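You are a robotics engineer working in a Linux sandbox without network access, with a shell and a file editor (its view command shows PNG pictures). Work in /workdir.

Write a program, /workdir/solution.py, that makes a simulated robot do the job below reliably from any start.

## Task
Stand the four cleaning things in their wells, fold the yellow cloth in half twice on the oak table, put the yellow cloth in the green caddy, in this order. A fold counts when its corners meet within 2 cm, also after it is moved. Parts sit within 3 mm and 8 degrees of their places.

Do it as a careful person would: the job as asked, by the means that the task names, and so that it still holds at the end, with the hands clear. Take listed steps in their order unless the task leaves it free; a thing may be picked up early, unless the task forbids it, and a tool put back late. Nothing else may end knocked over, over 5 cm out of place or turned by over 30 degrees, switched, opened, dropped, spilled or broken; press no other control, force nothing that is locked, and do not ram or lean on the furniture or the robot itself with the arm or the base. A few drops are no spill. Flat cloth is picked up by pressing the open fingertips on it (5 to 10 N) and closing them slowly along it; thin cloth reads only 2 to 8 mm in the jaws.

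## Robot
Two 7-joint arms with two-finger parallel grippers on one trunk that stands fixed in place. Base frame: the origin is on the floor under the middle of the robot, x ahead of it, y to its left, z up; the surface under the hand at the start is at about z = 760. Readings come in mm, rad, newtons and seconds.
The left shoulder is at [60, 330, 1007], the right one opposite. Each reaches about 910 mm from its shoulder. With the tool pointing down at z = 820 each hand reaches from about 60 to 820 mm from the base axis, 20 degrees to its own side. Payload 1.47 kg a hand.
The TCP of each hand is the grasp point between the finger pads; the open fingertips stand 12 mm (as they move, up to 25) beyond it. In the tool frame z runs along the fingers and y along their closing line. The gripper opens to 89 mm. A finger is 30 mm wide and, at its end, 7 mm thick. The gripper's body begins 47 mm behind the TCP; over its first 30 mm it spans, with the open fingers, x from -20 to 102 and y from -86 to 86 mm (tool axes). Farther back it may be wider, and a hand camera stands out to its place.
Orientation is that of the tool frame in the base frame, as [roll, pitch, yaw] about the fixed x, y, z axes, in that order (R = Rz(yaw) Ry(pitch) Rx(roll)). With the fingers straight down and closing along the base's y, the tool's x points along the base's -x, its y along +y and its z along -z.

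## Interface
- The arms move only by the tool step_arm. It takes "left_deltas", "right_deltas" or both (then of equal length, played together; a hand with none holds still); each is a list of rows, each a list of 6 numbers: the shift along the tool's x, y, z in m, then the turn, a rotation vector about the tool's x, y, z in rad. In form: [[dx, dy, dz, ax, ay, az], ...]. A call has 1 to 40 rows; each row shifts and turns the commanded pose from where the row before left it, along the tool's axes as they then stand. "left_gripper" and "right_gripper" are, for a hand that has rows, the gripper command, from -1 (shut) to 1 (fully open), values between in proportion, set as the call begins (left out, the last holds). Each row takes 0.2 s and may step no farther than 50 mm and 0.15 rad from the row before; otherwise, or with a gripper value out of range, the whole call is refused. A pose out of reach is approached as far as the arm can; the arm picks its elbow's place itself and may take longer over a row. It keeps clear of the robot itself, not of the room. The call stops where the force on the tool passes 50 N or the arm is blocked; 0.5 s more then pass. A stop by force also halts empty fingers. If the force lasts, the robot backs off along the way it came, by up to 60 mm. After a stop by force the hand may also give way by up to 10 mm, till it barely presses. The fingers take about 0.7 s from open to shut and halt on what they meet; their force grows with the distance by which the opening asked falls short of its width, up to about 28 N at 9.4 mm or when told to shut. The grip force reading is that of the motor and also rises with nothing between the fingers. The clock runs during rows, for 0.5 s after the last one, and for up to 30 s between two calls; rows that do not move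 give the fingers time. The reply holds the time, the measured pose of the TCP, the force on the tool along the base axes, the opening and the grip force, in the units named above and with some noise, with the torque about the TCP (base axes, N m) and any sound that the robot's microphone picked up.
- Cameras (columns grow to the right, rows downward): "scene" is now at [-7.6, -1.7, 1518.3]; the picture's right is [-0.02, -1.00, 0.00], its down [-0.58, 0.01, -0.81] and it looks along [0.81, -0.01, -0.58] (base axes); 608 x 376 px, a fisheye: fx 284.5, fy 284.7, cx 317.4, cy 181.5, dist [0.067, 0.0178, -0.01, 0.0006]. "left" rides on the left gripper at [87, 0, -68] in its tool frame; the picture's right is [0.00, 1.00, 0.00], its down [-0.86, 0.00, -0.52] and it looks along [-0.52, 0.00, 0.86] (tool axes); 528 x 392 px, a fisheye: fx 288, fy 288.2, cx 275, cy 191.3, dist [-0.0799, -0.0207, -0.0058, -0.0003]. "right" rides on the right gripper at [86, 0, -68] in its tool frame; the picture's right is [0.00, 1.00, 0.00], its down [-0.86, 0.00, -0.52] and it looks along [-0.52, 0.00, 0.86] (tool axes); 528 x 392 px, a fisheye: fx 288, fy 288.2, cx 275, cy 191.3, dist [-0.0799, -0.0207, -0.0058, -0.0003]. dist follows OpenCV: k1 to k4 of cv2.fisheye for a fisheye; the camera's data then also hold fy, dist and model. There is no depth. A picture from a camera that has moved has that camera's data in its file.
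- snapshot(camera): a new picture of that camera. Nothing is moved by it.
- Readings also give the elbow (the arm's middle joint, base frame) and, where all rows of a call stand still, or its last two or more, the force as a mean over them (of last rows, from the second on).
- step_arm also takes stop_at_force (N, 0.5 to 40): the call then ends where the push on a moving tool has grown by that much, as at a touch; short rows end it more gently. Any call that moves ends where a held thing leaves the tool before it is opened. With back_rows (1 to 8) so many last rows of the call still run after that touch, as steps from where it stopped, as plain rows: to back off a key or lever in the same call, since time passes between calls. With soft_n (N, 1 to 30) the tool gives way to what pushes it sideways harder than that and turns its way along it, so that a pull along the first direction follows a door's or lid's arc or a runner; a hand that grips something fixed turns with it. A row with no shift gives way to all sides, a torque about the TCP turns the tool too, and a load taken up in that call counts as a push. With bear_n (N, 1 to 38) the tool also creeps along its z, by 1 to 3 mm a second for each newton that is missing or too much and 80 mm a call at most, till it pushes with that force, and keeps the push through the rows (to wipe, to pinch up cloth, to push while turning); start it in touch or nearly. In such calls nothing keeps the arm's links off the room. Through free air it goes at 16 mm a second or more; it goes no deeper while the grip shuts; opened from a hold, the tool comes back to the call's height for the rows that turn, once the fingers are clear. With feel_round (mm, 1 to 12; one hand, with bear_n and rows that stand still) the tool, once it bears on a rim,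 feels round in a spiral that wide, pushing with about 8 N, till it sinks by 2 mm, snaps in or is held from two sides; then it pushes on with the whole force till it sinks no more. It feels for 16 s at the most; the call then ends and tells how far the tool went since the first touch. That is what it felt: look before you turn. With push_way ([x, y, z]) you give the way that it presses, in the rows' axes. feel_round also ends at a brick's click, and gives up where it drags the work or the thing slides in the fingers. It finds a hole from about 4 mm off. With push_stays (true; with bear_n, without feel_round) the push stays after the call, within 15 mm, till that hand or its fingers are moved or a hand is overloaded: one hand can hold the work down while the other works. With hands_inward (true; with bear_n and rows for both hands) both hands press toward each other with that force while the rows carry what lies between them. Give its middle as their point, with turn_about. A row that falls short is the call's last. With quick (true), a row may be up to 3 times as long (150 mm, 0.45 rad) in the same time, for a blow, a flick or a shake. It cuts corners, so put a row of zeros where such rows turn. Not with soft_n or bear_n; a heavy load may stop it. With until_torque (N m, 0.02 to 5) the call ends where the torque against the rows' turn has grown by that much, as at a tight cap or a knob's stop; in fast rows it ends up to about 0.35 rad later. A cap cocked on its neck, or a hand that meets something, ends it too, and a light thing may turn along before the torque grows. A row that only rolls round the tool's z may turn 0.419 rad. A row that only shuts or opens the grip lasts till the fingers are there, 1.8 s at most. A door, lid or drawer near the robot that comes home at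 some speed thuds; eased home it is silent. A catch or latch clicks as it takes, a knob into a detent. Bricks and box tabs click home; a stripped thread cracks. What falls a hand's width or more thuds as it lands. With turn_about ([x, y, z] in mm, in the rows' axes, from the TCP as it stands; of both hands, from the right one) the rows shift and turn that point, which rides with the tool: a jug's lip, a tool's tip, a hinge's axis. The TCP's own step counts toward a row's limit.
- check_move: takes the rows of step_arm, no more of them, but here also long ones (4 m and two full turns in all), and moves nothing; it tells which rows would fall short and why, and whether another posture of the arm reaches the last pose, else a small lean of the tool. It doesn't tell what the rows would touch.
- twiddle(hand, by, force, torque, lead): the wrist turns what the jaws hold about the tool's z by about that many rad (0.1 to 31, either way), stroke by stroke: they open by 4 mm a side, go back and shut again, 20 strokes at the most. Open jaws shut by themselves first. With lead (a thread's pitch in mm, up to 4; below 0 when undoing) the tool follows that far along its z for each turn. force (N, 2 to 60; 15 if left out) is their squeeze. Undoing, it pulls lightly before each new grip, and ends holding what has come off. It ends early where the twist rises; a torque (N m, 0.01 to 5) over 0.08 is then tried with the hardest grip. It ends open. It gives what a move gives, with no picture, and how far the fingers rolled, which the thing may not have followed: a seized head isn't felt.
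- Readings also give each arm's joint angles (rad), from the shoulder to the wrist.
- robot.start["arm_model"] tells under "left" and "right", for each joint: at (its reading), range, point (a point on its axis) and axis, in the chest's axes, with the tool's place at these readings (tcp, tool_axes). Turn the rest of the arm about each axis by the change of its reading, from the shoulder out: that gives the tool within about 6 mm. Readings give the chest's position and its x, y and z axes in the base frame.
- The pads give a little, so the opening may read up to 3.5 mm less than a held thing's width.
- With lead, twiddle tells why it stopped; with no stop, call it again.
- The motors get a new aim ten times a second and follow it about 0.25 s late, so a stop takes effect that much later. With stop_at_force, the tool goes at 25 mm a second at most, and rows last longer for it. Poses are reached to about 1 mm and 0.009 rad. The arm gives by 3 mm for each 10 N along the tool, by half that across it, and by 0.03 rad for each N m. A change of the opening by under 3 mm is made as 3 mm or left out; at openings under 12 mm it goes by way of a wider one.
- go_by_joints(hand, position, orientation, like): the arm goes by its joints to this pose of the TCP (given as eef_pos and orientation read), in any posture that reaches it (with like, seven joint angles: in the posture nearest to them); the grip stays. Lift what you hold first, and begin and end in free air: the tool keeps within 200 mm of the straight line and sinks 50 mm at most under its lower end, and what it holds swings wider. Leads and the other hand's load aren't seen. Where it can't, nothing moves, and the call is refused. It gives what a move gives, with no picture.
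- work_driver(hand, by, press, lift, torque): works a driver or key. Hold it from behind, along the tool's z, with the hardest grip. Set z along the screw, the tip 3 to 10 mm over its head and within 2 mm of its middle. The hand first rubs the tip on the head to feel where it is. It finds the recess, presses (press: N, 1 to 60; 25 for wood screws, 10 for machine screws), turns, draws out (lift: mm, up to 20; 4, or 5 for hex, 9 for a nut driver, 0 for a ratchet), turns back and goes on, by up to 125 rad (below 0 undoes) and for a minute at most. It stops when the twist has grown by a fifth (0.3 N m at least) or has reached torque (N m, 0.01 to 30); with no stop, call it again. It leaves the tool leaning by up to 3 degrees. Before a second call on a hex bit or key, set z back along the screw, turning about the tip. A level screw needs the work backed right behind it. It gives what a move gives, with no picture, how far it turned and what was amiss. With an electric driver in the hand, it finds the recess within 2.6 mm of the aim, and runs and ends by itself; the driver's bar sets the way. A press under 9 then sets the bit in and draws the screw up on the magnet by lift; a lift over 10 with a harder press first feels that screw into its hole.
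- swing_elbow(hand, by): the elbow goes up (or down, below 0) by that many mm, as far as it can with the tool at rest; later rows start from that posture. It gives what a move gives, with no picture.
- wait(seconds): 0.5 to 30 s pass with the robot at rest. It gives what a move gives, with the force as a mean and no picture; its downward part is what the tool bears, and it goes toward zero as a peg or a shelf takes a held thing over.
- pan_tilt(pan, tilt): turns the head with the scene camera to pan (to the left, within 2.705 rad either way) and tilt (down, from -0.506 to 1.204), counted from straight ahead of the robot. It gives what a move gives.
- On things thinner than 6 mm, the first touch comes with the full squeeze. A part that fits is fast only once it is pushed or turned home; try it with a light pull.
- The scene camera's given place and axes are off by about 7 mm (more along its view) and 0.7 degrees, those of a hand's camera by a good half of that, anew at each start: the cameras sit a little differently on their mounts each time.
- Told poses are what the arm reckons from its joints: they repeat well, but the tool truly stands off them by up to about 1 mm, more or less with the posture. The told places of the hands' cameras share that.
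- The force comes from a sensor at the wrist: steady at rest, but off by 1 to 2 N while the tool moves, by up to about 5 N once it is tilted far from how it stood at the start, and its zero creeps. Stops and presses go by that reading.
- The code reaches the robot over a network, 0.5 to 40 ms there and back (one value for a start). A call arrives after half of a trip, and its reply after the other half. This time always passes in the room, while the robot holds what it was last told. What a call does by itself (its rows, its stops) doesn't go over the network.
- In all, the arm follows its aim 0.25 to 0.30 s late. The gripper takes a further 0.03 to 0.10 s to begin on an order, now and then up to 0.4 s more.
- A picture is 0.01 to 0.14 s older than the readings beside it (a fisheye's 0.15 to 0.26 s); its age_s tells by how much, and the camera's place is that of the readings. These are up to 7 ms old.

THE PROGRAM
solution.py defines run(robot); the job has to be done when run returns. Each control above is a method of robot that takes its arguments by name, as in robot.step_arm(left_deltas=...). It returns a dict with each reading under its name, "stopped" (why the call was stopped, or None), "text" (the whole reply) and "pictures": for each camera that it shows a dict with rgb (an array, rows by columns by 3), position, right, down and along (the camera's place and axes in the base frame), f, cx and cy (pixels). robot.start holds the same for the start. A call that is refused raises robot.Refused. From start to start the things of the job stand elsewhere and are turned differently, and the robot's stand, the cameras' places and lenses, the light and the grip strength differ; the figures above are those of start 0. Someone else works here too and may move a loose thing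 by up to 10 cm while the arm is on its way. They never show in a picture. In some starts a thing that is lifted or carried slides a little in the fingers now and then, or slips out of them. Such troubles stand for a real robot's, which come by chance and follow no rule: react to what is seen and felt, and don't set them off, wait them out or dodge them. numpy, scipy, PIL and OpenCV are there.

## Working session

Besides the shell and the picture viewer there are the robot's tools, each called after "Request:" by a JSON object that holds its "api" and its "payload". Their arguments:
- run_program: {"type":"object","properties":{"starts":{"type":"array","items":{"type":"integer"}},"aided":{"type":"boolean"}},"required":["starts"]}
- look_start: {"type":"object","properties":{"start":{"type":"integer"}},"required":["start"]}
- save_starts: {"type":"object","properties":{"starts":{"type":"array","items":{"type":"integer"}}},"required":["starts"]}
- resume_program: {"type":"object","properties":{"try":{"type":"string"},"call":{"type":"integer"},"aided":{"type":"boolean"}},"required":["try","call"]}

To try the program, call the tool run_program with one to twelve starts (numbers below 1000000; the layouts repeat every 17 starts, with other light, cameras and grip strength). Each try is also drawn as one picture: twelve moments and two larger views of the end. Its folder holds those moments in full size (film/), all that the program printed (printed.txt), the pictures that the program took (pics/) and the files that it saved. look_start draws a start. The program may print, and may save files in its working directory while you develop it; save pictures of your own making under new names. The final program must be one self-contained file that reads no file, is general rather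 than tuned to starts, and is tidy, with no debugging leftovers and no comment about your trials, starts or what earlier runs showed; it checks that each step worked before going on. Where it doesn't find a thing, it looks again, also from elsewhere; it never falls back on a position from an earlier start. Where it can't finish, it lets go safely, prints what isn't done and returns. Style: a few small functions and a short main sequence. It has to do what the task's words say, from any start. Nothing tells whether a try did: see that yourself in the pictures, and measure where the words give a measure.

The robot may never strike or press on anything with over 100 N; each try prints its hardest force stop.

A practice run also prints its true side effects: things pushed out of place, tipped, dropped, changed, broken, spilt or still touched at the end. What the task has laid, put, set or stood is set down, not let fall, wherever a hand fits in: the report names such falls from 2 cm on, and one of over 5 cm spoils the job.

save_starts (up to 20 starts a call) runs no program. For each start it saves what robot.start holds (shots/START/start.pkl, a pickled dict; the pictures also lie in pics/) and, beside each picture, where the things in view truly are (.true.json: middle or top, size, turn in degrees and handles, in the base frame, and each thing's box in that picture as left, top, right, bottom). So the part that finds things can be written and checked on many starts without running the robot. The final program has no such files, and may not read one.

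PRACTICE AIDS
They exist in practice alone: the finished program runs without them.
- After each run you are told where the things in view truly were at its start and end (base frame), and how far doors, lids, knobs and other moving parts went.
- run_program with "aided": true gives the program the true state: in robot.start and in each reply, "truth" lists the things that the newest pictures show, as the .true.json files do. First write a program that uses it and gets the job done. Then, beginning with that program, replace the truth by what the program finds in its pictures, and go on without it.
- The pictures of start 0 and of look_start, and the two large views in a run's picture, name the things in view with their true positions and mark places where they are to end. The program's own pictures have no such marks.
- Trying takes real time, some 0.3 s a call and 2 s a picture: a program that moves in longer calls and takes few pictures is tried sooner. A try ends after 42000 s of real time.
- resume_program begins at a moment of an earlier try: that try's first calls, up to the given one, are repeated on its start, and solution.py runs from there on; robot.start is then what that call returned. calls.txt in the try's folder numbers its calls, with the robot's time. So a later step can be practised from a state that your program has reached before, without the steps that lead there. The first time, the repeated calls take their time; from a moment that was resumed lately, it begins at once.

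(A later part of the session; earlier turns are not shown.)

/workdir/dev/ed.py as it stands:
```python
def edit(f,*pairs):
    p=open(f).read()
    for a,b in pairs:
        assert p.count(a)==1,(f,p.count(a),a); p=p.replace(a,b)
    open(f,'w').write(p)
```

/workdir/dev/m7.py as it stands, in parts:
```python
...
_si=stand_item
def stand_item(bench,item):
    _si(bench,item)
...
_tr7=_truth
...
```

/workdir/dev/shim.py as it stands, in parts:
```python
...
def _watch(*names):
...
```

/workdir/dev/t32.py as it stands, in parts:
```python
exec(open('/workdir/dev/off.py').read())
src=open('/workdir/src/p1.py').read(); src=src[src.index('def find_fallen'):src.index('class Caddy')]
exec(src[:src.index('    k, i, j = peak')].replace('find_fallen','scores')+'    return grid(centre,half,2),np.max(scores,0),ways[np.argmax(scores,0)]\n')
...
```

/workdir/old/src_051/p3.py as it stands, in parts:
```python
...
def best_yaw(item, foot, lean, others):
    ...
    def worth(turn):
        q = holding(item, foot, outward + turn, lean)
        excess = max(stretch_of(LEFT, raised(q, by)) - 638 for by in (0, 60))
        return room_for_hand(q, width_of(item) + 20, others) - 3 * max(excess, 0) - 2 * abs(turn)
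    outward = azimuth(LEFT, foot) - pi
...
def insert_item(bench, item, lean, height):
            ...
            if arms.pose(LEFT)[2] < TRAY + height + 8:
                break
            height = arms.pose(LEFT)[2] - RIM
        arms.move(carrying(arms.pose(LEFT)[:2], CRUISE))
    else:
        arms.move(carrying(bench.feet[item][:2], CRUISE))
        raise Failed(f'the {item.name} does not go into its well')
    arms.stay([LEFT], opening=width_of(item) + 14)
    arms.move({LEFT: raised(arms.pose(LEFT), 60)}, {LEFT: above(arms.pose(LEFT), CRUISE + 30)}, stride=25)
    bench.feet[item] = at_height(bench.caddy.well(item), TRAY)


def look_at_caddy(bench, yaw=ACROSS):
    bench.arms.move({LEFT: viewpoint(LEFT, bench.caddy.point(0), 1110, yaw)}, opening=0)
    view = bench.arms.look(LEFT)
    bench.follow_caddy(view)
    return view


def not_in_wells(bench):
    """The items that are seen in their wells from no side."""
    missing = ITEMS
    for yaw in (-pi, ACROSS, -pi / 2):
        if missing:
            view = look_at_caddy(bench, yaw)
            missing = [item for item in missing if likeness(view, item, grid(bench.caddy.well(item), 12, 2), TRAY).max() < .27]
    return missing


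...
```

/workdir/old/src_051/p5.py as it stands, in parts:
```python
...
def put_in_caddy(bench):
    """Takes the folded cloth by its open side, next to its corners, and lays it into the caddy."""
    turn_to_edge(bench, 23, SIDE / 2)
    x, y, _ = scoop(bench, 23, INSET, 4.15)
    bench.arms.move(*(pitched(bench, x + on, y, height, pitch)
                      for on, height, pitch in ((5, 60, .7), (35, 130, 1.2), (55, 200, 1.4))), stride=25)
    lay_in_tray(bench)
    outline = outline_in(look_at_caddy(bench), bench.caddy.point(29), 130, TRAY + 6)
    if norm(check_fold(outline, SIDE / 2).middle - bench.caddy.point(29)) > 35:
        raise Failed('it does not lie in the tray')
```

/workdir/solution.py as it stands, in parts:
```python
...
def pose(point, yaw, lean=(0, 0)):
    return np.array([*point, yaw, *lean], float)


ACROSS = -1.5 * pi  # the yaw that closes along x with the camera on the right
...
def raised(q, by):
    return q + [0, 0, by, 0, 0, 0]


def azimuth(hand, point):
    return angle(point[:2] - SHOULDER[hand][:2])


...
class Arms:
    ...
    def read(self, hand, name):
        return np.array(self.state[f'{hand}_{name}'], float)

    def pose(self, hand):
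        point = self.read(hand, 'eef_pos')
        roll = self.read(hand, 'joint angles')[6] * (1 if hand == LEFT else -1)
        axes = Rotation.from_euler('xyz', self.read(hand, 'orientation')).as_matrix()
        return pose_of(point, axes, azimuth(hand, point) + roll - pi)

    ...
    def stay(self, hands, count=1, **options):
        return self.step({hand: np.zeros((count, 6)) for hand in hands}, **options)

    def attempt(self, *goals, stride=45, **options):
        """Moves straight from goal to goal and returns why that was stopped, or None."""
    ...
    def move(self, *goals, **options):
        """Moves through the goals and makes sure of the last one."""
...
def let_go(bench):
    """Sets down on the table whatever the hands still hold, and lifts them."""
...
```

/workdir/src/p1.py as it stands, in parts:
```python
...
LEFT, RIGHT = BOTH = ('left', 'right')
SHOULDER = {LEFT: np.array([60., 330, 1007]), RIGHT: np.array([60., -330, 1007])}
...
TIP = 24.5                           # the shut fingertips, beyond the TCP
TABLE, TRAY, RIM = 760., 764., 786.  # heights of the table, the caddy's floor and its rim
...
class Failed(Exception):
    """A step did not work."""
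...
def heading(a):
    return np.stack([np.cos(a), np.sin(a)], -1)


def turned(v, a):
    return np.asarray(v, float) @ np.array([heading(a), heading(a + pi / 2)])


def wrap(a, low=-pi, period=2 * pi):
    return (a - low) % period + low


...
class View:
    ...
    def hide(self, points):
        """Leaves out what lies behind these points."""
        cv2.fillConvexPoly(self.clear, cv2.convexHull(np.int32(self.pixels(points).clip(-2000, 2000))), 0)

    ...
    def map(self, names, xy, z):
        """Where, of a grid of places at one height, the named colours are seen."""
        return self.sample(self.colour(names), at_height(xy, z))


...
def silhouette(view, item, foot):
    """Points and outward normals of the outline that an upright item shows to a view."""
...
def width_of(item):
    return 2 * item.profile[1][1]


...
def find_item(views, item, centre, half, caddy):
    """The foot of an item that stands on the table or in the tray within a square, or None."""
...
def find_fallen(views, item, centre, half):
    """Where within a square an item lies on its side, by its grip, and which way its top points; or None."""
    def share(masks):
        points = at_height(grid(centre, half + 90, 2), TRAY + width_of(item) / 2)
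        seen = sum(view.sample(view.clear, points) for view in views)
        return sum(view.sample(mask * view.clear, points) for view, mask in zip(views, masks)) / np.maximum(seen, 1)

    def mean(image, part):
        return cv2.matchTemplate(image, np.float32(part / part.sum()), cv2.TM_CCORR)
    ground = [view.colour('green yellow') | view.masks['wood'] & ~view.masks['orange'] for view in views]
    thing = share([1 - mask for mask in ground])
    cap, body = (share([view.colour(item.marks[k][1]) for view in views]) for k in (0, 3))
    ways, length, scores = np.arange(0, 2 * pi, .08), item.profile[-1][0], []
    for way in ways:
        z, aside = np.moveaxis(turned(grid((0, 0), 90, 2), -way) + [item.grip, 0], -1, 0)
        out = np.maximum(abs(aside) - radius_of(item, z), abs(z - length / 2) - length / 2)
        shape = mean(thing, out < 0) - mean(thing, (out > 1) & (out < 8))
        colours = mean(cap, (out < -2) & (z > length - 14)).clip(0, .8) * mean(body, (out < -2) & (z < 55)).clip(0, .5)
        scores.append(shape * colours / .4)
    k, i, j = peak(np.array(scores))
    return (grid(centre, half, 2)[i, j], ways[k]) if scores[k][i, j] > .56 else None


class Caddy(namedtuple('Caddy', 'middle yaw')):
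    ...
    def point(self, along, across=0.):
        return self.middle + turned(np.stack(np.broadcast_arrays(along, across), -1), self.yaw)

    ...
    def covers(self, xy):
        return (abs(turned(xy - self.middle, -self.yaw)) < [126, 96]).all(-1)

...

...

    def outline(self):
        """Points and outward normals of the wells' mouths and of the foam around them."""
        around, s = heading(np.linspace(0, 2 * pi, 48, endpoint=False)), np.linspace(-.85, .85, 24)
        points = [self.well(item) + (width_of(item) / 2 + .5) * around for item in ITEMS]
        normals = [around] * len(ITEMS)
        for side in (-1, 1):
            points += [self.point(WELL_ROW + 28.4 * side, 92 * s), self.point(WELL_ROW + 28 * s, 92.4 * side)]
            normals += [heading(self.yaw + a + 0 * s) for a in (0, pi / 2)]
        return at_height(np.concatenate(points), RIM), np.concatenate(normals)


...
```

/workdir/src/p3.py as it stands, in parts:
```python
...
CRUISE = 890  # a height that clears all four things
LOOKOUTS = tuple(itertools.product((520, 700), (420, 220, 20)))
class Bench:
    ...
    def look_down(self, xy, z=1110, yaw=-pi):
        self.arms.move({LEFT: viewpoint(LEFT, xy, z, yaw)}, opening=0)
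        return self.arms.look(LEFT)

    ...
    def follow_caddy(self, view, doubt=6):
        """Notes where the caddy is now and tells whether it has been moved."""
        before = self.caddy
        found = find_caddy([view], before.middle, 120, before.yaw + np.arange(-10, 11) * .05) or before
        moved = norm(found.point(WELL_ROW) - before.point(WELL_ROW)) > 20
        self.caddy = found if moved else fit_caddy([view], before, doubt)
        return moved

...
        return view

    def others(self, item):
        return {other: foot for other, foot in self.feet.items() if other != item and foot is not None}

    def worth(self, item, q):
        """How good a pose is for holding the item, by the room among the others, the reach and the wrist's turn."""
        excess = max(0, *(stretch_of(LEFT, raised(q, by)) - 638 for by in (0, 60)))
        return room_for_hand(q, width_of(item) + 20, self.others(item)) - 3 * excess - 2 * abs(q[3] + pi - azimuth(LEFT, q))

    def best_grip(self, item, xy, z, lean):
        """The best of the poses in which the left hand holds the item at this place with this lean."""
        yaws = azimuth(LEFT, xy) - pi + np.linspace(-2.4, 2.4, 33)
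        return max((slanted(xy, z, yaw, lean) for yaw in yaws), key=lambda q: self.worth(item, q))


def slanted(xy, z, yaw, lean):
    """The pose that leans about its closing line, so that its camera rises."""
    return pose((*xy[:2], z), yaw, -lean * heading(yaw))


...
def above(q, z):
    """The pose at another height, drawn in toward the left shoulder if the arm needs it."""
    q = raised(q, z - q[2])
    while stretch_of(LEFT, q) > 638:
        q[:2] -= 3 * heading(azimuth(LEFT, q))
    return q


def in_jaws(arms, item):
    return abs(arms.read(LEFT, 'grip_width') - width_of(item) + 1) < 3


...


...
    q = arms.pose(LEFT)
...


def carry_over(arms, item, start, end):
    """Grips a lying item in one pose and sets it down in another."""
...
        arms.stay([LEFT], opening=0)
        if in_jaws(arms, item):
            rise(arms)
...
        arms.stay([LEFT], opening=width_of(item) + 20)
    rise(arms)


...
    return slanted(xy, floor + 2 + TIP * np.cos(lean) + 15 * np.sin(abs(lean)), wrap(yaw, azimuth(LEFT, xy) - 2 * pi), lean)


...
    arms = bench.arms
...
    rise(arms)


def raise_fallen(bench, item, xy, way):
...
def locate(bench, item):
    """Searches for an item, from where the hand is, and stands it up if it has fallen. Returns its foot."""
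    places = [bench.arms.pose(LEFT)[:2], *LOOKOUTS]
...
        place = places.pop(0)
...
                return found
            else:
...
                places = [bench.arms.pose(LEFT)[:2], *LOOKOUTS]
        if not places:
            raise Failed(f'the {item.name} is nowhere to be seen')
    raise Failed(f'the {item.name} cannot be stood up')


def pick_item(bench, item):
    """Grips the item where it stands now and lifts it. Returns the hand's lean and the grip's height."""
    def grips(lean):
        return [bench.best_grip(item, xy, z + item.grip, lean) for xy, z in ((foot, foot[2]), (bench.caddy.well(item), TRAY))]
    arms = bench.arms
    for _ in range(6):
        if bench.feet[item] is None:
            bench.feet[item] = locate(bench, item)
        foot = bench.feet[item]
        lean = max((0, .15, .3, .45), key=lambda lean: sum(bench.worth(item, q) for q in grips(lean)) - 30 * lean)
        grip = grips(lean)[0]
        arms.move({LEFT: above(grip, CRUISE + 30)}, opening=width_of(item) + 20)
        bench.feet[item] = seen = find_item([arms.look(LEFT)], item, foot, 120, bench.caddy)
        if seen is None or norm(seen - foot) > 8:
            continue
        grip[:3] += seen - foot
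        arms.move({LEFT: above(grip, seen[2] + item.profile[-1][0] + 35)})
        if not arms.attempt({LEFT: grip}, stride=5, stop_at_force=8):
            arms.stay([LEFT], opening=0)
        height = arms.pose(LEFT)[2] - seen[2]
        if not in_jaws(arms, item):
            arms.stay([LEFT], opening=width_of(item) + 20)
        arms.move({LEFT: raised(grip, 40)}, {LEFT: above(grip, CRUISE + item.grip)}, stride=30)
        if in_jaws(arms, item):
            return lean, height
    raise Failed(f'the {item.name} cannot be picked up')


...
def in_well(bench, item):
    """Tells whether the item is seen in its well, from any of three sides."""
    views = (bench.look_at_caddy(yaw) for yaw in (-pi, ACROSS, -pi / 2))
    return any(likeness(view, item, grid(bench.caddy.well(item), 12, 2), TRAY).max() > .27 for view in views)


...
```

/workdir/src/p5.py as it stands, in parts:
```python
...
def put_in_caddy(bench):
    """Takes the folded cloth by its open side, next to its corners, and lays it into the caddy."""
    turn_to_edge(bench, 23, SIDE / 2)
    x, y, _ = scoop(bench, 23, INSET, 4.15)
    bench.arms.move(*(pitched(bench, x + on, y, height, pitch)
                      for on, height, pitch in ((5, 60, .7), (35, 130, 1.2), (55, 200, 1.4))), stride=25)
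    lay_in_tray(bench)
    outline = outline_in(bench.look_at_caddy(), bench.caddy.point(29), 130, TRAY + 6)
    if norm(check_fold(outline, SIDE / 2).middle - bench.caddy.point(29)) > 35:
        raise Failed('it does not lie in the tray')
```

```bash
cd /workdir && python - <<'E'
exec(open('dev/ed.py').read())
edit('src/p1.py',("if scores[k][i, j] > .45 else None","if scores[k][i, j] > .56 else None"),
('''    def outline(self):''','''    def walls(self):
        s = np.linspace(-1, 1, 40)
        return np.concatenate([self.point(u, 94 * s) for u in (-124, -66, 124)] + [self.point(124 * s, v) for v in (-94, 94)])

    def outline(self):'''))
p=open('src/p3.py').read()
a=p.index('def carry_over'); b=p.index('def pick_item')
p=p[:a]+'''def touch_down(arms, q, **options):
    """Lowers the left hand from above to a pose, or till it touches, and tells whether it has come that far."""
    arms.move({LEFT: above(q, CRUISE + 60)}, **options)
    if not arms.attempt({LEFT: above(q, q[2] + 28)}, stride=5, stop_at_force=5):
        arms.attempt({LEFT: q}, stride=2.5, stop_at_force=3)
    return arms.pose(LEFT)[2] < q[2] + 8


def rise(arms):
    q = arms.pose(LEFT)
    arms.move({LEFT: above(q, q[2] + 60)}, {LEFT: above(q, CRUISE + 60)}, stride=25)


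def carry_over(arms, item, start, end):
    """Grips a lying item in one pose and sets it down in another."""
    if touch_down(arms, start, opening=width_of(item) + 20):
        arms.stay([LEFT], opening=0)
        if in_jaws(arms, item):
            rise(arms)
            touch_down(arms, raised(end, -8))
        arms.stay([LEFT], opening=width_of(item) + 20)
    rise(arms)


def over_fallen(bench, xy, yaw, lean=0):
    """The pose with the fingertips just clear of the table or the tray at this place."""
    floor = TRAY if bench.caddy.covers(xy) else TABLE
    return slanted(xy, floor + 2 + TIP * np.cos(lean) + 15 * np.sin(abs(lean)), wrap(yaw, azimuth(LEFT, xy) - 2 * pi), lean)


def roll_away(bench, item, xy, way):
    """Rolls or draws a lying item some way under the shut fingertips."""
    arms = bench.arms
    touch_down(arms, raised(over_fallen(bench, xy - 8 * heading(way), way + pi), width_of(item) - 10), opening=0)
    arms.attempt({LEFT: arms.pose(LEFT) + pose((*44 * heading(way), 0), 0)}, stride=4, bear_n=3)
    rise(arms)


def raise_fallen(bench, item, xy, way):
    """Takes the next of three steps: the item is rolled clear, laid into the tray and set on its foot by a slanting hand."""
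    def room(q):
        walls = abs(turned(bench.caddy.walls() - q[:2], -q[3])) - [17, width_of(item) / 2 + 19]
        return min(bench.worth(item, q), walls.max(1).min()) - 8 * norm(q[4:])

    def transfer(xy):
        options = [(over_fallen(bench, xy, way + flip, lean), over_fallen(bench, tray, ready + flip, lean))
                   for flip in (0, pi) for lean in (0, .25, -.25, .5)]
        return max(((min(map(room, poses)), poses) for poses in options), key=lambda option: option[0])
    tray = bench.caddy.point(40)
    ready = bench.best_grip(item, tray, TRAY + 28, 1)[3]
    gap, poses = transfer(xy)
    if norm(xy - tray) < 25 and abs(wrap(way - ready)) < .3:
        carry_over(bench.arms, item, over_fallen(bench, xy, way, 1), bench.best_grip(item, tray, TRAY + item.grip, 1 - pi / 2))
    elif gap > -3:
        carry_over(bench.arms, item, *poses)
    else:
        roll_away(bench, item, xy, max(np.arange(0, 2 * pi, .4), key=lambda a: sum(transfer(xy + d * heading(a))[0] for d in (20, 50))))


def look_for(bench, item, place):
    """Looks from three sides. Returns where the item is, or None, and which way it points if it lies."""
    views = [bench.look_down(place + 75 * heading(yaw), yaw=yaw) for yaw in (ACROSS, -pi, -pi / 2)]
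    for view, (other, foot) in itertools.product(views, bench.others(item).items()):
        view.hide(silhouette(view, other, foot)[0])
    return find_fallen(views, item, place, 180) or (find_item(views, item, place, 180, bench.caddy), None)


def locate(bench, item):
    """Searches for an item, from where the hand is, and stands it up if it has fallen. Returns its foot."""
    places = [bench.arms.pose(LEFT)[:2], *LOOKOUTS]
    for _ in range(24):
        place = places.pop(0)
        found, way = look_for(bench, item, place)
        if found is not None and norm(found[:2] - SHOULDER[LEFT][:2]) < 820:
            if norm(found[:2] - place) > 60:
                places.insert(0, found[:2])
            elif way is None:
                return found
            else:
                look_at_caddy(bench, -pi)
                raise_fallen(bench, item, found, way)
                places = [bench.arms.pose(LEFT)[:2], *LOOKOUTS]
        if not places:
            raise Failed(f'the {item.name} is nowhere to be seen')
    raise Failed(f'the {item.name} cannot be stood up')


'''+p[b:]
open('src/p3.py','w').write(p)
edit('src/p3.py',('''    def worth(self, item, q):''','''    def others(self, item):
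        return {other: foot for other, foot in self.feet.items() if other != item and foot is not None}

    def worth(self, item, q):'''),
('''        others = {other: foot for other, foot in self.feet.items() if other != item and foot is not None}
        excess''','''        excess'''),("width_of(item) + 20, others)","width_of(item) + 20, self.others(item))"),
('''def look_at_caddy(bench, yaw=ACROSS):
    view = bench.look_down(bench.caddy.point(0), yaw=yaw)
    bench.follow_caddy(view)
    return view


''',''),
('''    def others(self''','''    def look_at_caddy(self, yaw=ACROSS):
        view = self.look_down(self.caddy.point(0), yaw=yaw)
        self.follow_caddy(view)
        return view

    def others(self'''),
("look_at_caddy(bench, -pi)","bench.look_at_caddy(-pi)"),("look_at_caddy(bench, yaw)","bench.look_at_caddy(yaw)"),
('''    arms.move({LEFT: raised(arms.pose(LEFT), 60)}, {LEFT: above(arms.pose(LEFT), CRUISE + 30)}, stride=25)
''','''    rise(arms)
'''))
edit('src/p5.py',("look_at_caddy(bench)","bench.look_at_caddy()"))
edit('dev/m7.py',("_watch('find_fallen','carry_over','locate','raise_fallen')","_watch('look_for','carry_over','locate','roll_away')"),
("    try: _si(bench,item)\n    except Failed: \n        let_go(bench)\n","    _si(bench,item)\n"))
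E
cat src/p?.py dev/shim.py dev/m4.py dev/m7.py > solution.py; python -c "import ast;ast.parse(open('solution.py').read())"
```

```text
(no output)
```

Request:
{"api": "run_program", "payload": {"starts": [0,2,4,7,9,11,12,14], "aided": true}}

```text
start 0: the program ran to its end; ended at 312 s after 185 calls; force stops 0; side effects: none; picture: runs/053_start0/film.png
truly, at the start (base frame, mm): green caddy middle [556.0, 246.0, 773.0], turned -87.0 degrees; screen spray middle [718.0, 230.0, 818.0], turned 180.0 degrees; alcohol bottle middle [601.0, 478.0, 805.0], turned -126.0 degrees; swab tube middle [761.0, 455.0, 804.0], turned 131.0 degrees; lens brush middle [615.0, 419.0, 805.0], turned -114.0 degrees; yellow cloth middle [586.0, -190.0, 775.0], its own corners [[614.0, -122.0, 767.0], [551.0, -170.0, 761.0], [543.0, -313.0, 761.0], [700.0, -167.0, 762.0]], 27% lying open; green caddy top [557.0, 217.0, 764.0], turned -87.0 degrees; fan tester switch middle [755.0, 58.0, 788.0], turned to -9.0 degrees (shut -9.0, open 9.0); fan tester middle [791.0, 50.0, 776.0], turned -90.0 degrees; mains connector middle [765.0, 173.0, 767.0], turned 0.0 degrees; fan tester battery middle [832.0, 50.0, 771.0], turned -90.0 degrees
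truly, at the end (base frame, mm): green caddy middle [557.0, 247.0, 773.0], turned -88.0 degrees; screen spray middle [718.0, 230.0, 818.0], turned 180.0 degrees; alcohol bottle middle [601.0, 478.0, 805.0], turned -126.0 degrees; swab tube middle [593.0, 350.0, 798.0], turned 80.0 degrees; lens brush middle [476.0, 337.0, 809.0], turned -35.0 degrees; yellow cloth middle [586.0, -190.0, 775.0], its own corners [[614.0, -122.0, 767.0], [551.0, -170.0, 761.0], [543.0, -313.0, 761.0], [700.0, -167.0, 762.0]], 27% lying open; oak table top [970.0, -320.0, 760.0], turned -90.0 degrees; cover screw middle [615.0, -638.0, 799.0], turned -94.0 degrees; cover screw middle [655.0, -641.0, 799.0], turned -94.0 degrees; brick cover middle [630.0, -715.0, 797.0], turned -94.0 degrees; cross screwdriver middle [505.0, -730.0, 775.0], turned -88.0 degrees; grey power brick middle [630.0, -715.0, 777.0], turned -94.0 degrees; cover screw middle [605.0, -790.0, 799.0], turned -94.0 degrees; cover screw middle [644.0, -792.0, 799.0], turned -94.0 degrees; base cover middle [891.0, -269.0, 800.0], turned -94.0 degrees; parts dish middle [765.0, -490.0, 770.0], turned -90.0 degrees
truly, parts that move: fan tester switch turns from -9 (shut) to 9 (open) degrees: -9 at the start, -9 to -9 on the way, -9 at the end; load switch turns from -9 (shut) to 9 (open) degrees: -9 at the start, -9 to -9 on the way, -9 at the end; current dial turns from 0 (shut) to 240 (open) degrees: -0 at the start, -0 to -0 on the way, -0 at the end
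Not done: standing the cleaning things in their wells (the swab tube is nowhere to be seen).

start 2: the program ran to its end; ended at 563 s after 319 calls; force stops 0; side effects: none; picture: runs/053_start2/film.png
truly, at the start (base frame, mm): green caddy middle [591.0, 18.0, 773.0], turned -105.0 degrees; screen spray middle [544.0, 333.0, 818.0], turned 149.0 degrees; alcohol bottle middle [539.0, 224.0, 805.0], turned -149.0 degrees; swab tube middle [726.0, 286.0, 804.0], turned 84.0 degrees; lens brush middle [788.0, 270.0, 805.0], turned -53.0 degrees; yellow cloth middle [547.0, -363.0, 775.0], its own corners [[544.0, -278.0, 767.0], [511.0, -359.0, 761.0], [529.0, -490.0, 761.0], [638.0, -295.0, 761.0]], 29% lying open; green caddy top [584.0, -10.0, 764.0], turned -105.0 degrees
truly, at the end (base frame, mm): green caddy middle [591.0, 18.0, 773.0], turned -105.0 degrees; screen spray middle [544.0, 333.0, 818.0], turned 149.0 degrees; alcohol bottle middle [539.0, 224.0, 805.0], turned -149.0 degrees; swab tube middle [593.0, 54.0, 788.0], turned 3.0 degrees; lens brush middle [540.0, 128.0, 809.0], turned -75.0 degrees; yellow cloth middle [547.0, -363.0, 775.0], its own corners [[544.0, -278.0, 767.0], [511.0, -359.0, 761.0], [529.0, -490.0, 761.0], [638.0, -295.0, 761.0]], 29% lying open; green caddy top [584.0, -10.0, 764.0], turned -105.0 degrees; mains connector middle [765.0, 23.0, 767.0], turned 0.0 degrees; fan tester switch middle [755.0, -92.0, 788.0], turned to -9.0 degrees (shut -9.0, open 9.0); cover screw middle [615.0, -788.0, 799.0], turned -94.0 degrees; fan tester middle [790.0, -100.0, 776.0], turned -90.0 degrees; cover screw middle [655.0, -791.0, 799.0], turned -94.0 degrees; parts dish middle [765.0, -640.0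, 770.0], turned -90.0 degrees; brick cover middle [630.0, -865.0, 797.0], turned -94.0 degrees; load tester middle [914.0, 0.0, 789.0], turned -90.0 degrees; cross screwdriver middle [505.0, -880.0, 775.0], turned -88.0 degrees
truly, parts that move: fan tester switch turns from -9 (shut) to 9 (open) degrees: -9 at the start, -9 to -9 on the way, -9 at the end; load switch turns from -9 (shut) to 9 (open) degrees: -9 at the start, -9 to -9 on the way, -9 at the end; current dial turns from 0 (shut) to 240 (open) degrees: -0 at the start, -0 to -0 on the way, -0 at the end; power block switch turns from -9 (shut) to 9 (open) degrees: -9 at the start, -9 to -9 on the way, -9 at the end
Not done: standing the cleaning things in their wells (the swab tube cannot be picked up).

start 4: the program ran to its end; ended at 641 s after 333 calls; force stops 0; side effects: none; picture: runs/053_start4/film.png
truly, at the start (base frame, mm): green caddy middle [454.0, 161.0, 773.0], turned -90.0 degrees; screen spray middle [701.0, 235.0, 818.0], turned 43.0 degrees; alcohol bottle middle [397.0, 371.0, 805.0], turned -63.0 degrees; swab tube middle [456.0, 377.0, 804.0], turned -136.0 degrees; lens brush middle [696.0, 388.0, 805.0], turned -99.0 degrees; yellow cloth middle [473.0, -270.0, 777.0], its own corners [[504.0, -208.0, 761.0], [432.0, -256.0, 761.0], [405.0, -385.0, 761.0], [579.0, -250.0, 761.0]], 27% lying open; green caddy top [454.0, 132.0, 764.0], turned -90.0 degrees; mains connector middle [665.0, 123.0, 767.0], turned 0.0 degrees; fan tester switch middle [655.0, 8.0, 788.0], turned to -9.0 degrees (shut -9.0, open 9.0); fan tester middle [690.0, 0.0, 776.0], turned -90.0 degrees; load switch middle [779.0, 131.0, 818.0], turned to -9.0 degrees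 (shut -9.0, open 9.0)
truly, at the end (base frame, mm): green caddy middle [454.0, 161.0, 773.0], turned -90.0 degrees; screen spray middle [701.0, 235.0, 818.0], turned 43.0 degrees; alcohol bottle middle [400.0, 376.0, 805.0], turned -63.0 degrees; swab tube middle [356.0, 349.0, 772.0], turned -112.0 degrees; lens brush middle [378.0, 255.0, 809.0], turned 17.0 degrees; yellow cloth middle [473.0, -270.0, 777.0], its own corners [[504.0, -208.0, 761.0], [432.0, -256.0, 761.0], [405.0, -385.0, 761.0], [579.0, -250.0, 761.0]], 27% lying open; green caddy top [454.0, 132.0, 764.0], turned -90.0 degrees; cover screw middle [515.0, -688.0, 799.0], turned -94.0 degrees; cover screw middle [555.0, -691.0, 799.0], turned -94.0 degrees; parts dish middle [665.0, -540.0, 770.0], turned -90.0 degrees; brick cover middle [530.0, -765.0, 797.0], turned -94.0 degrees; grey power brick middle [530.0, -765.0, 777.0], turned -94.0 degrees; cross screwdriver middle [405.0, -780.0, 775.0], turned -88.0 degrees; case screw middle [759.0, -393.0, 802.0], turned -62.0 degrees; cover screw middle [505.0, -840.0, 799.0], turned -94.0 degrees; cover screw middle [544.0, -842.0, 799.0], turned -94.0 degrees
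truly, parts that move: fan tester switch turns from -9 (shut) to 9 (open) degrees: -9 at the start, -9 to -9 on the way, -9 at the end; load switch turns from -9 (shut) to 9 (open) degrees: -9 at the start, -9 to -9 on the way, -9 at the end; current dial turns from 0 (shut) to 240 (open) degrees: -0 at the start, -0 to -0 on the way, -0 at the end; power block switch turns from -9 (shut) to 9 (open) degrees: -9 at the start, -9 to -9 on the way, -9 at the end
Not done: standing the cleaning things in their wells (the swab tube cannot be picked up).

start 7: the program ran to its end; ended at 867 s after 458 calls; force stops 0; side effects: none; picture: runs/053_start7/film.png
truly, at the start (base frame, mm): green caddy middle [597.0, 51.0, 773.0], turned -94.0 degrees; screen spray middle [697.0, 237.0, 818.0], turned 176.0 degrees; alcohol bottle middle [568.0, 318.0, 805.0], turned 33.0 degrees; swab tube middle [778.0, 268.0, 804.0], turned -141.0 degrees; lens brush middle [610.0, 215.0, 805.0], turned -107.0 degrees; yellow cloth middle [598.0, -306.0, 774.0], its own corners [[617.0, -236.0, 761.0], [557.0, -301.0, 761.0], [596.0, -440.0, 761.0], [692.0, -270.0, 761.0]], 25% lying open; green caddy top [595.0, 22.0, 764.0], turned -94.0 degrees
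truly, at the end (base frame, mm): green caddy middle [597.0, 51.0, 773.0], turned -94.0 degrees; screen spray middle [670.0, 140.0, 822.0], turned -121.0 degrees; alcohol bottle middle [615.0, 143.0, 809.0], turned 49.0 degrees; swab tube middle [567.0, 147.0, 808.0], turned 71.0 degrees; lens brush middle [527.0, 149.0, 809.0], turned -20.0 degrees; yellow cloth middle [598.0, -306.0, 774.0], its own corners [[617.0, -236.0, 761.0], [557.0, -301.0, 761.0], [596.0, -440.0, 761.0], [692.0, -270.0, 761.0]], 25% lying open; oak table top [970.0, -420.0, 760.0], turned -90.0 degrees; green caddy top [596.0, 22.0, 764.0], turned -94.0 degrees; cover screw middle [615.0, -738.0, 799.0], turned -94.0 degrees; cover screw middle [655.0, -741.0, 799.0], turned -94.0 degrees; parts dish middle [765.0, -590.0, 770.0], turned -90.0 degrees; brick cover middle [630.0, -815.0, 797.0], turned -94.0 degrees; cross screwdriver middle [505.0, -830.0, 775.0], turned -88.0 degrees; grey power brick middle [630.0, -815.0, 777.0], turned -94.0 degrees; mains connector middle [765.0, 73.0, 767.0], turned 0.0 degrees; cover screw middle [605.0, -890.0, 799.0], turned -94.0 degrees
truly, parts that move: fan tester switch turns from -9 (shut) to 9 (open) degrees: -9 at the start, -9 to -9 on the way, -9 at the end; current dial turns from 0 (shut) to 240 (open) degrees: -0 at the start, -0 to -0 on the way, -0 at the end; load switch turns from -9 (shut) to 9 (open) degrees: -9 at the start, -9 to -9 on the way, -9 at the end; power block switch turns from -9 (shut) to 9 (open) degrees: -9 at the start, -9 to -9 on the way, -9 at the end
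Done.

start 9: the program ran to its end; ended at 1098 s after 559 calls; force stops 0; side effects: none; picture: runs/053_start9/film.png
truly, at the start (base frame, mm): green caddy middle [589.0, 88.0, 773.0], turned -104.0 degrees; screen spray middle [508.0, 404.0, 818.0], turned 110.0 degrees; alcohol bottle middle [564.0, 286.0, 805.0], turned -66.0 degrees; swab tube middle [493.0, 274.0, 804.0], turned 23.0 degrees; lens brush middle [748.0, 409.0, 805.0], turned -86.0 degrees; yellow cloth middle [632.0, -227.0, 776.0], its own corners [[601.0, -157.0, 761.0], [595.0, -242.0, 761.0], [652.0, -354.0, 775.0], [689.0, -143.0, 761.0]], 26% lying open; green caddy top [582.0, 60.0, 764.0], turned -104.0 degrees; fan tester switch middle [755.0, 8.0, 788.0], turned to -9.0 degrees (shut -9.0, open 9.0); fan tester middle [790.0, 0.0, 776.0], turned -90.0 degrees
truly, at the end (base frame, mm): green caddy middle [590.0, 87.0, 773.0], turned -104.0 degrees; screen spray middle [508.0, 404.0, 818.0], turned 110.0 degrees; alcohol bottle middle [638.0, 44.0, 778.0], turned -18.0 degrees; swab tube middle [526.0, 25.0, 776.0], turned -137.0 degrees; lens brush middle [537.0, 198.0, 809.0], turned 133.0 degrees; yellow cloth middle [632.0, -227.0, 776.0], its own corners [[601.0, -157.0, 761.0], [595.0, -242.0, 761.0], [652.0, -354.0, 775.0], [689.0, -143.0, 761.0]], 26% lying open; oak table top [970.0, -370.0, 760.0], turned -90.0 degrees; green caddy top [583.0, 59.0, 764.0], turned -104.0 degrees; fan tester switch middle [755.0, 8.0, 788.0], turned to -9.0 degrees (shut -9.0, open 9.0); cover screw middle [615.0, -688.0, 799.0], turned -94.0 degrees; fan tester middle [790.0, 0.0, 776.0], turned -90.0 degrees; cover screw middle [655.0, -691.0, 799.0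], turned -94.0 degrees; mains connector middle [765.0, 123.0, 767.0], turned 0.0 degrees; fan tester battery middle [832.0, 0.0, 771.0], turned -90.0 degrees; current dial middle [877.0, 73.0, 825.0], turned to -0.0 degrees (shut 0.0, open 240.0); brick cover middle [630.0, -765.0, 797.0], turned -94.0 degrees
truly, parts that move: fan tester switch turns from -9 (shut) to 9 (open) degrees: -9 at the start, -9 to -9 on the way, -9 at the end; current dial turns from 0 (shut) to 240 (open) degrees: -0 at the start, -0 to -0 on the way, -0 at the end; load switch turns from -9 (shut) to 9 (open) degrees: -9 at the start, -9 to -9 on the way, -9 at the end
Not done: standing the cleaning things in their wells (the alcohol bottle cannot be stood up).

start 11: the program ran to its end; ended at 503 s after 274 calls; force stops 0; side effects: none; picture: runs/053_start11/film.png
truly, at the start (base frame, mm): green caddy middle [575.0, 162.0, 773.0], turned 114.0 degrees; screen spray middle [506.0, 408.0, 818.0], turned -118.0 degrees; alcohol bottle middle [600.0, 359.0, 805.0], turned -151.0 degrees; swab tube middle [781.0, 446.0, 804.0], turned 82.0 degrees; lens brush middle [683.0, 392.0, 805.0], turned -90.0 degrees; yellow cloth middle [594.0, -161.0, 776.0], its own corners [[600.0, -96.0, 771.0], [562.0, -157.0, 761.0], [595.0, -280.0, 761.0], [678.0, -93.0, 761.0]], 25% lying open; green caddy top [563.0, 188.0, 764.0], turned 114.0 degrees
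truly, at the end (base frame, mm): green caddy middle [574.0, 162.0, 773.0], turned 114.0 degrees; screen spray middle [552.0, 50.0, 822.0], turned 92.0 degrees; alcohol bottle middle [580.0, 181.0, 779.0], turned 78.0 degrees; swab tube middle [781.0, 446.0, 804.0], turned 82.0 degrees; lens brush middle [683.0, 392.0, 805.0], turned -90.0 degrees; yellow cloth middle [594.0, -161.0, 776.0], its own corners [[600.0, -96.0, 771.0], [562.0, -157.0, 761.0], [595.0, -280.0, 761.0], [678.0, -93.0, 761.0]], 25% lying open; oak table top [970.0, -370.0, 760.0], turned -90.0 degrees; green caddy top [563.0, 189.0, 764.0], turned 114.0 degrees; cover screw middle [615.0, -688.0, 799.0], turned -94.0 degrees; cover screw middle [655.0, -691.0, 799.0], turned -94.0 degrees; brick cover middle [630.0, -765.0, 797.0], turned -94.0 degrees; mains connector middle [765.0, 123.0, 767.0], turned 0.0 degrees; cross screwdriver middle [505.0, -780.0, 775.0], turned -88.0 degrees; grey power brick middle [630.0, -765.0, 777.0], turned -94.0 degrees; fan tester switch middle [755.0, 8.0, 788.0], turned to -9.0 degrees (shut -9.0, open 9.0); parts dish middle [765.0, -540.0, 770.0], turned -90.0 degrees
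truly, parts that move: fan tester switch turns from -9 (shut) to 9 (open) degrees: -9 at the start, -9 to -9 on the way, -9 at the end; current dial turns from 0 (shut) to 240 (open) degrees: -0 at the start, -0 to -0 on the way, -0 at the end; load switch turns from -9 (shut) to 9 (open) degrees: -9 at the start, -9 to -9 on the way, -9 at the end
Not done: standing the cleaning things in their wells (a place is out of reach).

start 12: the program ran to its end; ended at 195 s after 111 calls; force stops 0; side effects: cc brush on the floor; picture: runs/053_start12/film.png
truly, at the start (base frame, mm): green caddy middle [568.0, -21.0, 773.0], turned -81.0 degrees; screen spray middle [751.0, 321.0, 818.0], turned 107.0 degrees; alcohol bottle middle [546.0, 352.0, 805.0], turned 34.0 degrees; swab tube middle [536.0, 206.0, 804.0], turned 127.0 degrees; lens brush middle [669.0, 215.0, 805.0], turned -100.0 degrees; yellow cloth middle [608.0, -329.0, 776.0], its own corners [[602.0, -260.0, 770.0], [571.0, -327.0, 761.0], [608.0, -451.0, 764.0], [700.0, -263.0, 761.0]], 27% lying open; green caddy top [573.0, -50.0, 764.0], turned -81.0 degrees; fan tester switch middle [755.0, -42.0, 788.0], turned to -9.0 degrees (shut -9.0, open 9.0)
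truly, at the end (base frame, mm): green caddy middle [568.0, -22.0, 773.0], turned -81.0 degrees; screen spray middle [751.0, 321.0, 818.0], turned 107.0 degrees; yellow cloth middle [608.0, -329.0, 776.0], its own corners [[602.0, -260.0, 770.0], [571.0, -327.0, 761.0], [608.0, -451.0, 764.0], [700.0, -263.0, 761.0]], 27% lying open; oak table top [970.0, -420.0, 760.0], turned -90.0 degrees; green caddy top [573.0, -50.0, 764.0], turned -81.0 degrees; cover screw middle [615.0, -738.0, 799.0], turned -94.0 degrees; cover screw middle [655.0, -741.0, 799.0], turned -94.0 degrees; fan tester switch middle [755.0, -42.0, 788.0], turned to -9.0 degrees (shut -9.0, open 9.0); fan tester middle [790.0, -50.0, 776.0], turned -90.0 degrees; parts dish middle [765.0, -590.0, 770.0], turned -90.0 degrees; current dial middle [877.0, 23.0, 825.0], turned to -0.0 degrees (shut 0.0, open 240.0); fan tester battery middle [832.0, -50.0, 771.0], turned -90.0 degrees; brick cover middle [630.0, -815.0, 797.0], turned -94.0 degrees; cross screwdriver middle [505.0, -830.0, 775.0], turned -88.0 degrees; grey power brick middle [630.0, -815.0, 777.0], turned -94.0 degrees; tumbler lid middle [1061.0, -254.0, 949.0], turned -90.0 degrees
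truly, parts that move: fan tester switch turns from -9 (shut) to 9 (open) degrees: -9 at the start, -9 to -9 on the way, -9 at the end; load switch turns from -9 (shut) to 9 (open) degrees: -9 at the start, -9 to -9 on the way, -9 at the end; current dial turns from 0 (shut) to 240 (open) degrees: -0 at the start, -0 to -0 on the way, -0 at the end
Not done: standing the cleaning things in their wells (the lens brush is nowhere to be seen).

start 14: the program ran to its end; ended at 503 s after 271 calls; force stops 0; side effects: none; picture: runs/053_start14/film.png
truly, at the start (base frame, mm): green caddy middle [554.0, 6.0, 773.0], turned 180.0 degrees; screen spray middle [444.0, 238.0, 818.0], turned 29.0 degrees; alcohol bottle middle [561.0, 195.0, 805.0], turned -46.0 degrees; swab tube middle [701.0, 206.0, 804.0], turned 26.0 degrees; lens brush middle [645.0, 172.0, 805.0], turned -75.0 degrees; yellow cloth middle [550.0, -303.0, 774.0], its own corners [[583.0, -238.0, 767.0], [514.0, -280.0, 761.0], [488.0, -410.0, 761.0], [656.0, -278.0, 761.0]], 28% lying open; green caddy top [525.0, 6.0, 764.0], turned 180.0 degrees; fan tester switch middle [705.0, -142.0, 788.0], turned to -9.0 degrees (shut -9.0, open 9.0)
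truly, at the end (base frame, mm): green caddy middle [555.0, 6.0, 773.0], turned 179.0 degrees; screen spray middle [444.0, 238.0, 818.0], turned 29.0 degrees; alcohol bottle middle [561.0, 195.0, 805.0], turned -46.0 degrees; swab tube middle [568.0, 38.0, 776.0], turned -169.0 degrees; lens brush middle [649.0, 83.0, 809.0], turned -161.0 degrees; yellow cloth middle [550.0, -303.0, 774.0], its own corners [[583.0, -238.0, 767.0], [514.0, -280.0, 761.0], [488.0, -410.0, 761.0], [656.0, -278.0, 761.0]], 28% lying open; oak table top [920.0, -520.0, 760.0], turned -90.0 degrees; green caddy top [526.0, 6.0, 764.0], turned 179.0 degrees; parts dish middle [715.0, -690.0, 770.0], turned -90.0 degrees; cover screw middle [565.0, -838.0, 799.0], turned -94.0 degrees; cover screw middle [605.0, -841.0, 799.0], turned -94.0 degrees; base cover middle [841.0, -469.0, 800.0], turned -94.0 degrees; power brick middle [841.0, -475.0, 780.0], turned -94.0 degrees; brick cover middle [580.0, -915.0, 797.0], turned -94.0 degrees; mains connector middle [715.0, -27.0, 767.0], turned 0.0 degrees; grey power brick middle [580.0, -915.0, 777.0], turned -94.0 degrees
truly, parts that move: fan tester switch turns from -9 (shut) to 9 (open) degrees: -9 at the start, -9 to -9 on the way, -9 at the end; load switch turns from -9 (shut) to 9 (open) degrees: -9 at the start, -9 to -9 on the way, -9 at the end; current dial turns from 0 (shut) to 240 (open) degrees: -0 at the start, -0 to -0 on the way, -0 at the end; power block switch turns from -9 (shut) to 9 (open) degrees: -9 at the start, -9 to -9 on the way, -9 at the end
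Not done: standing the cleaning things in their wells (a place is out of reach).
```

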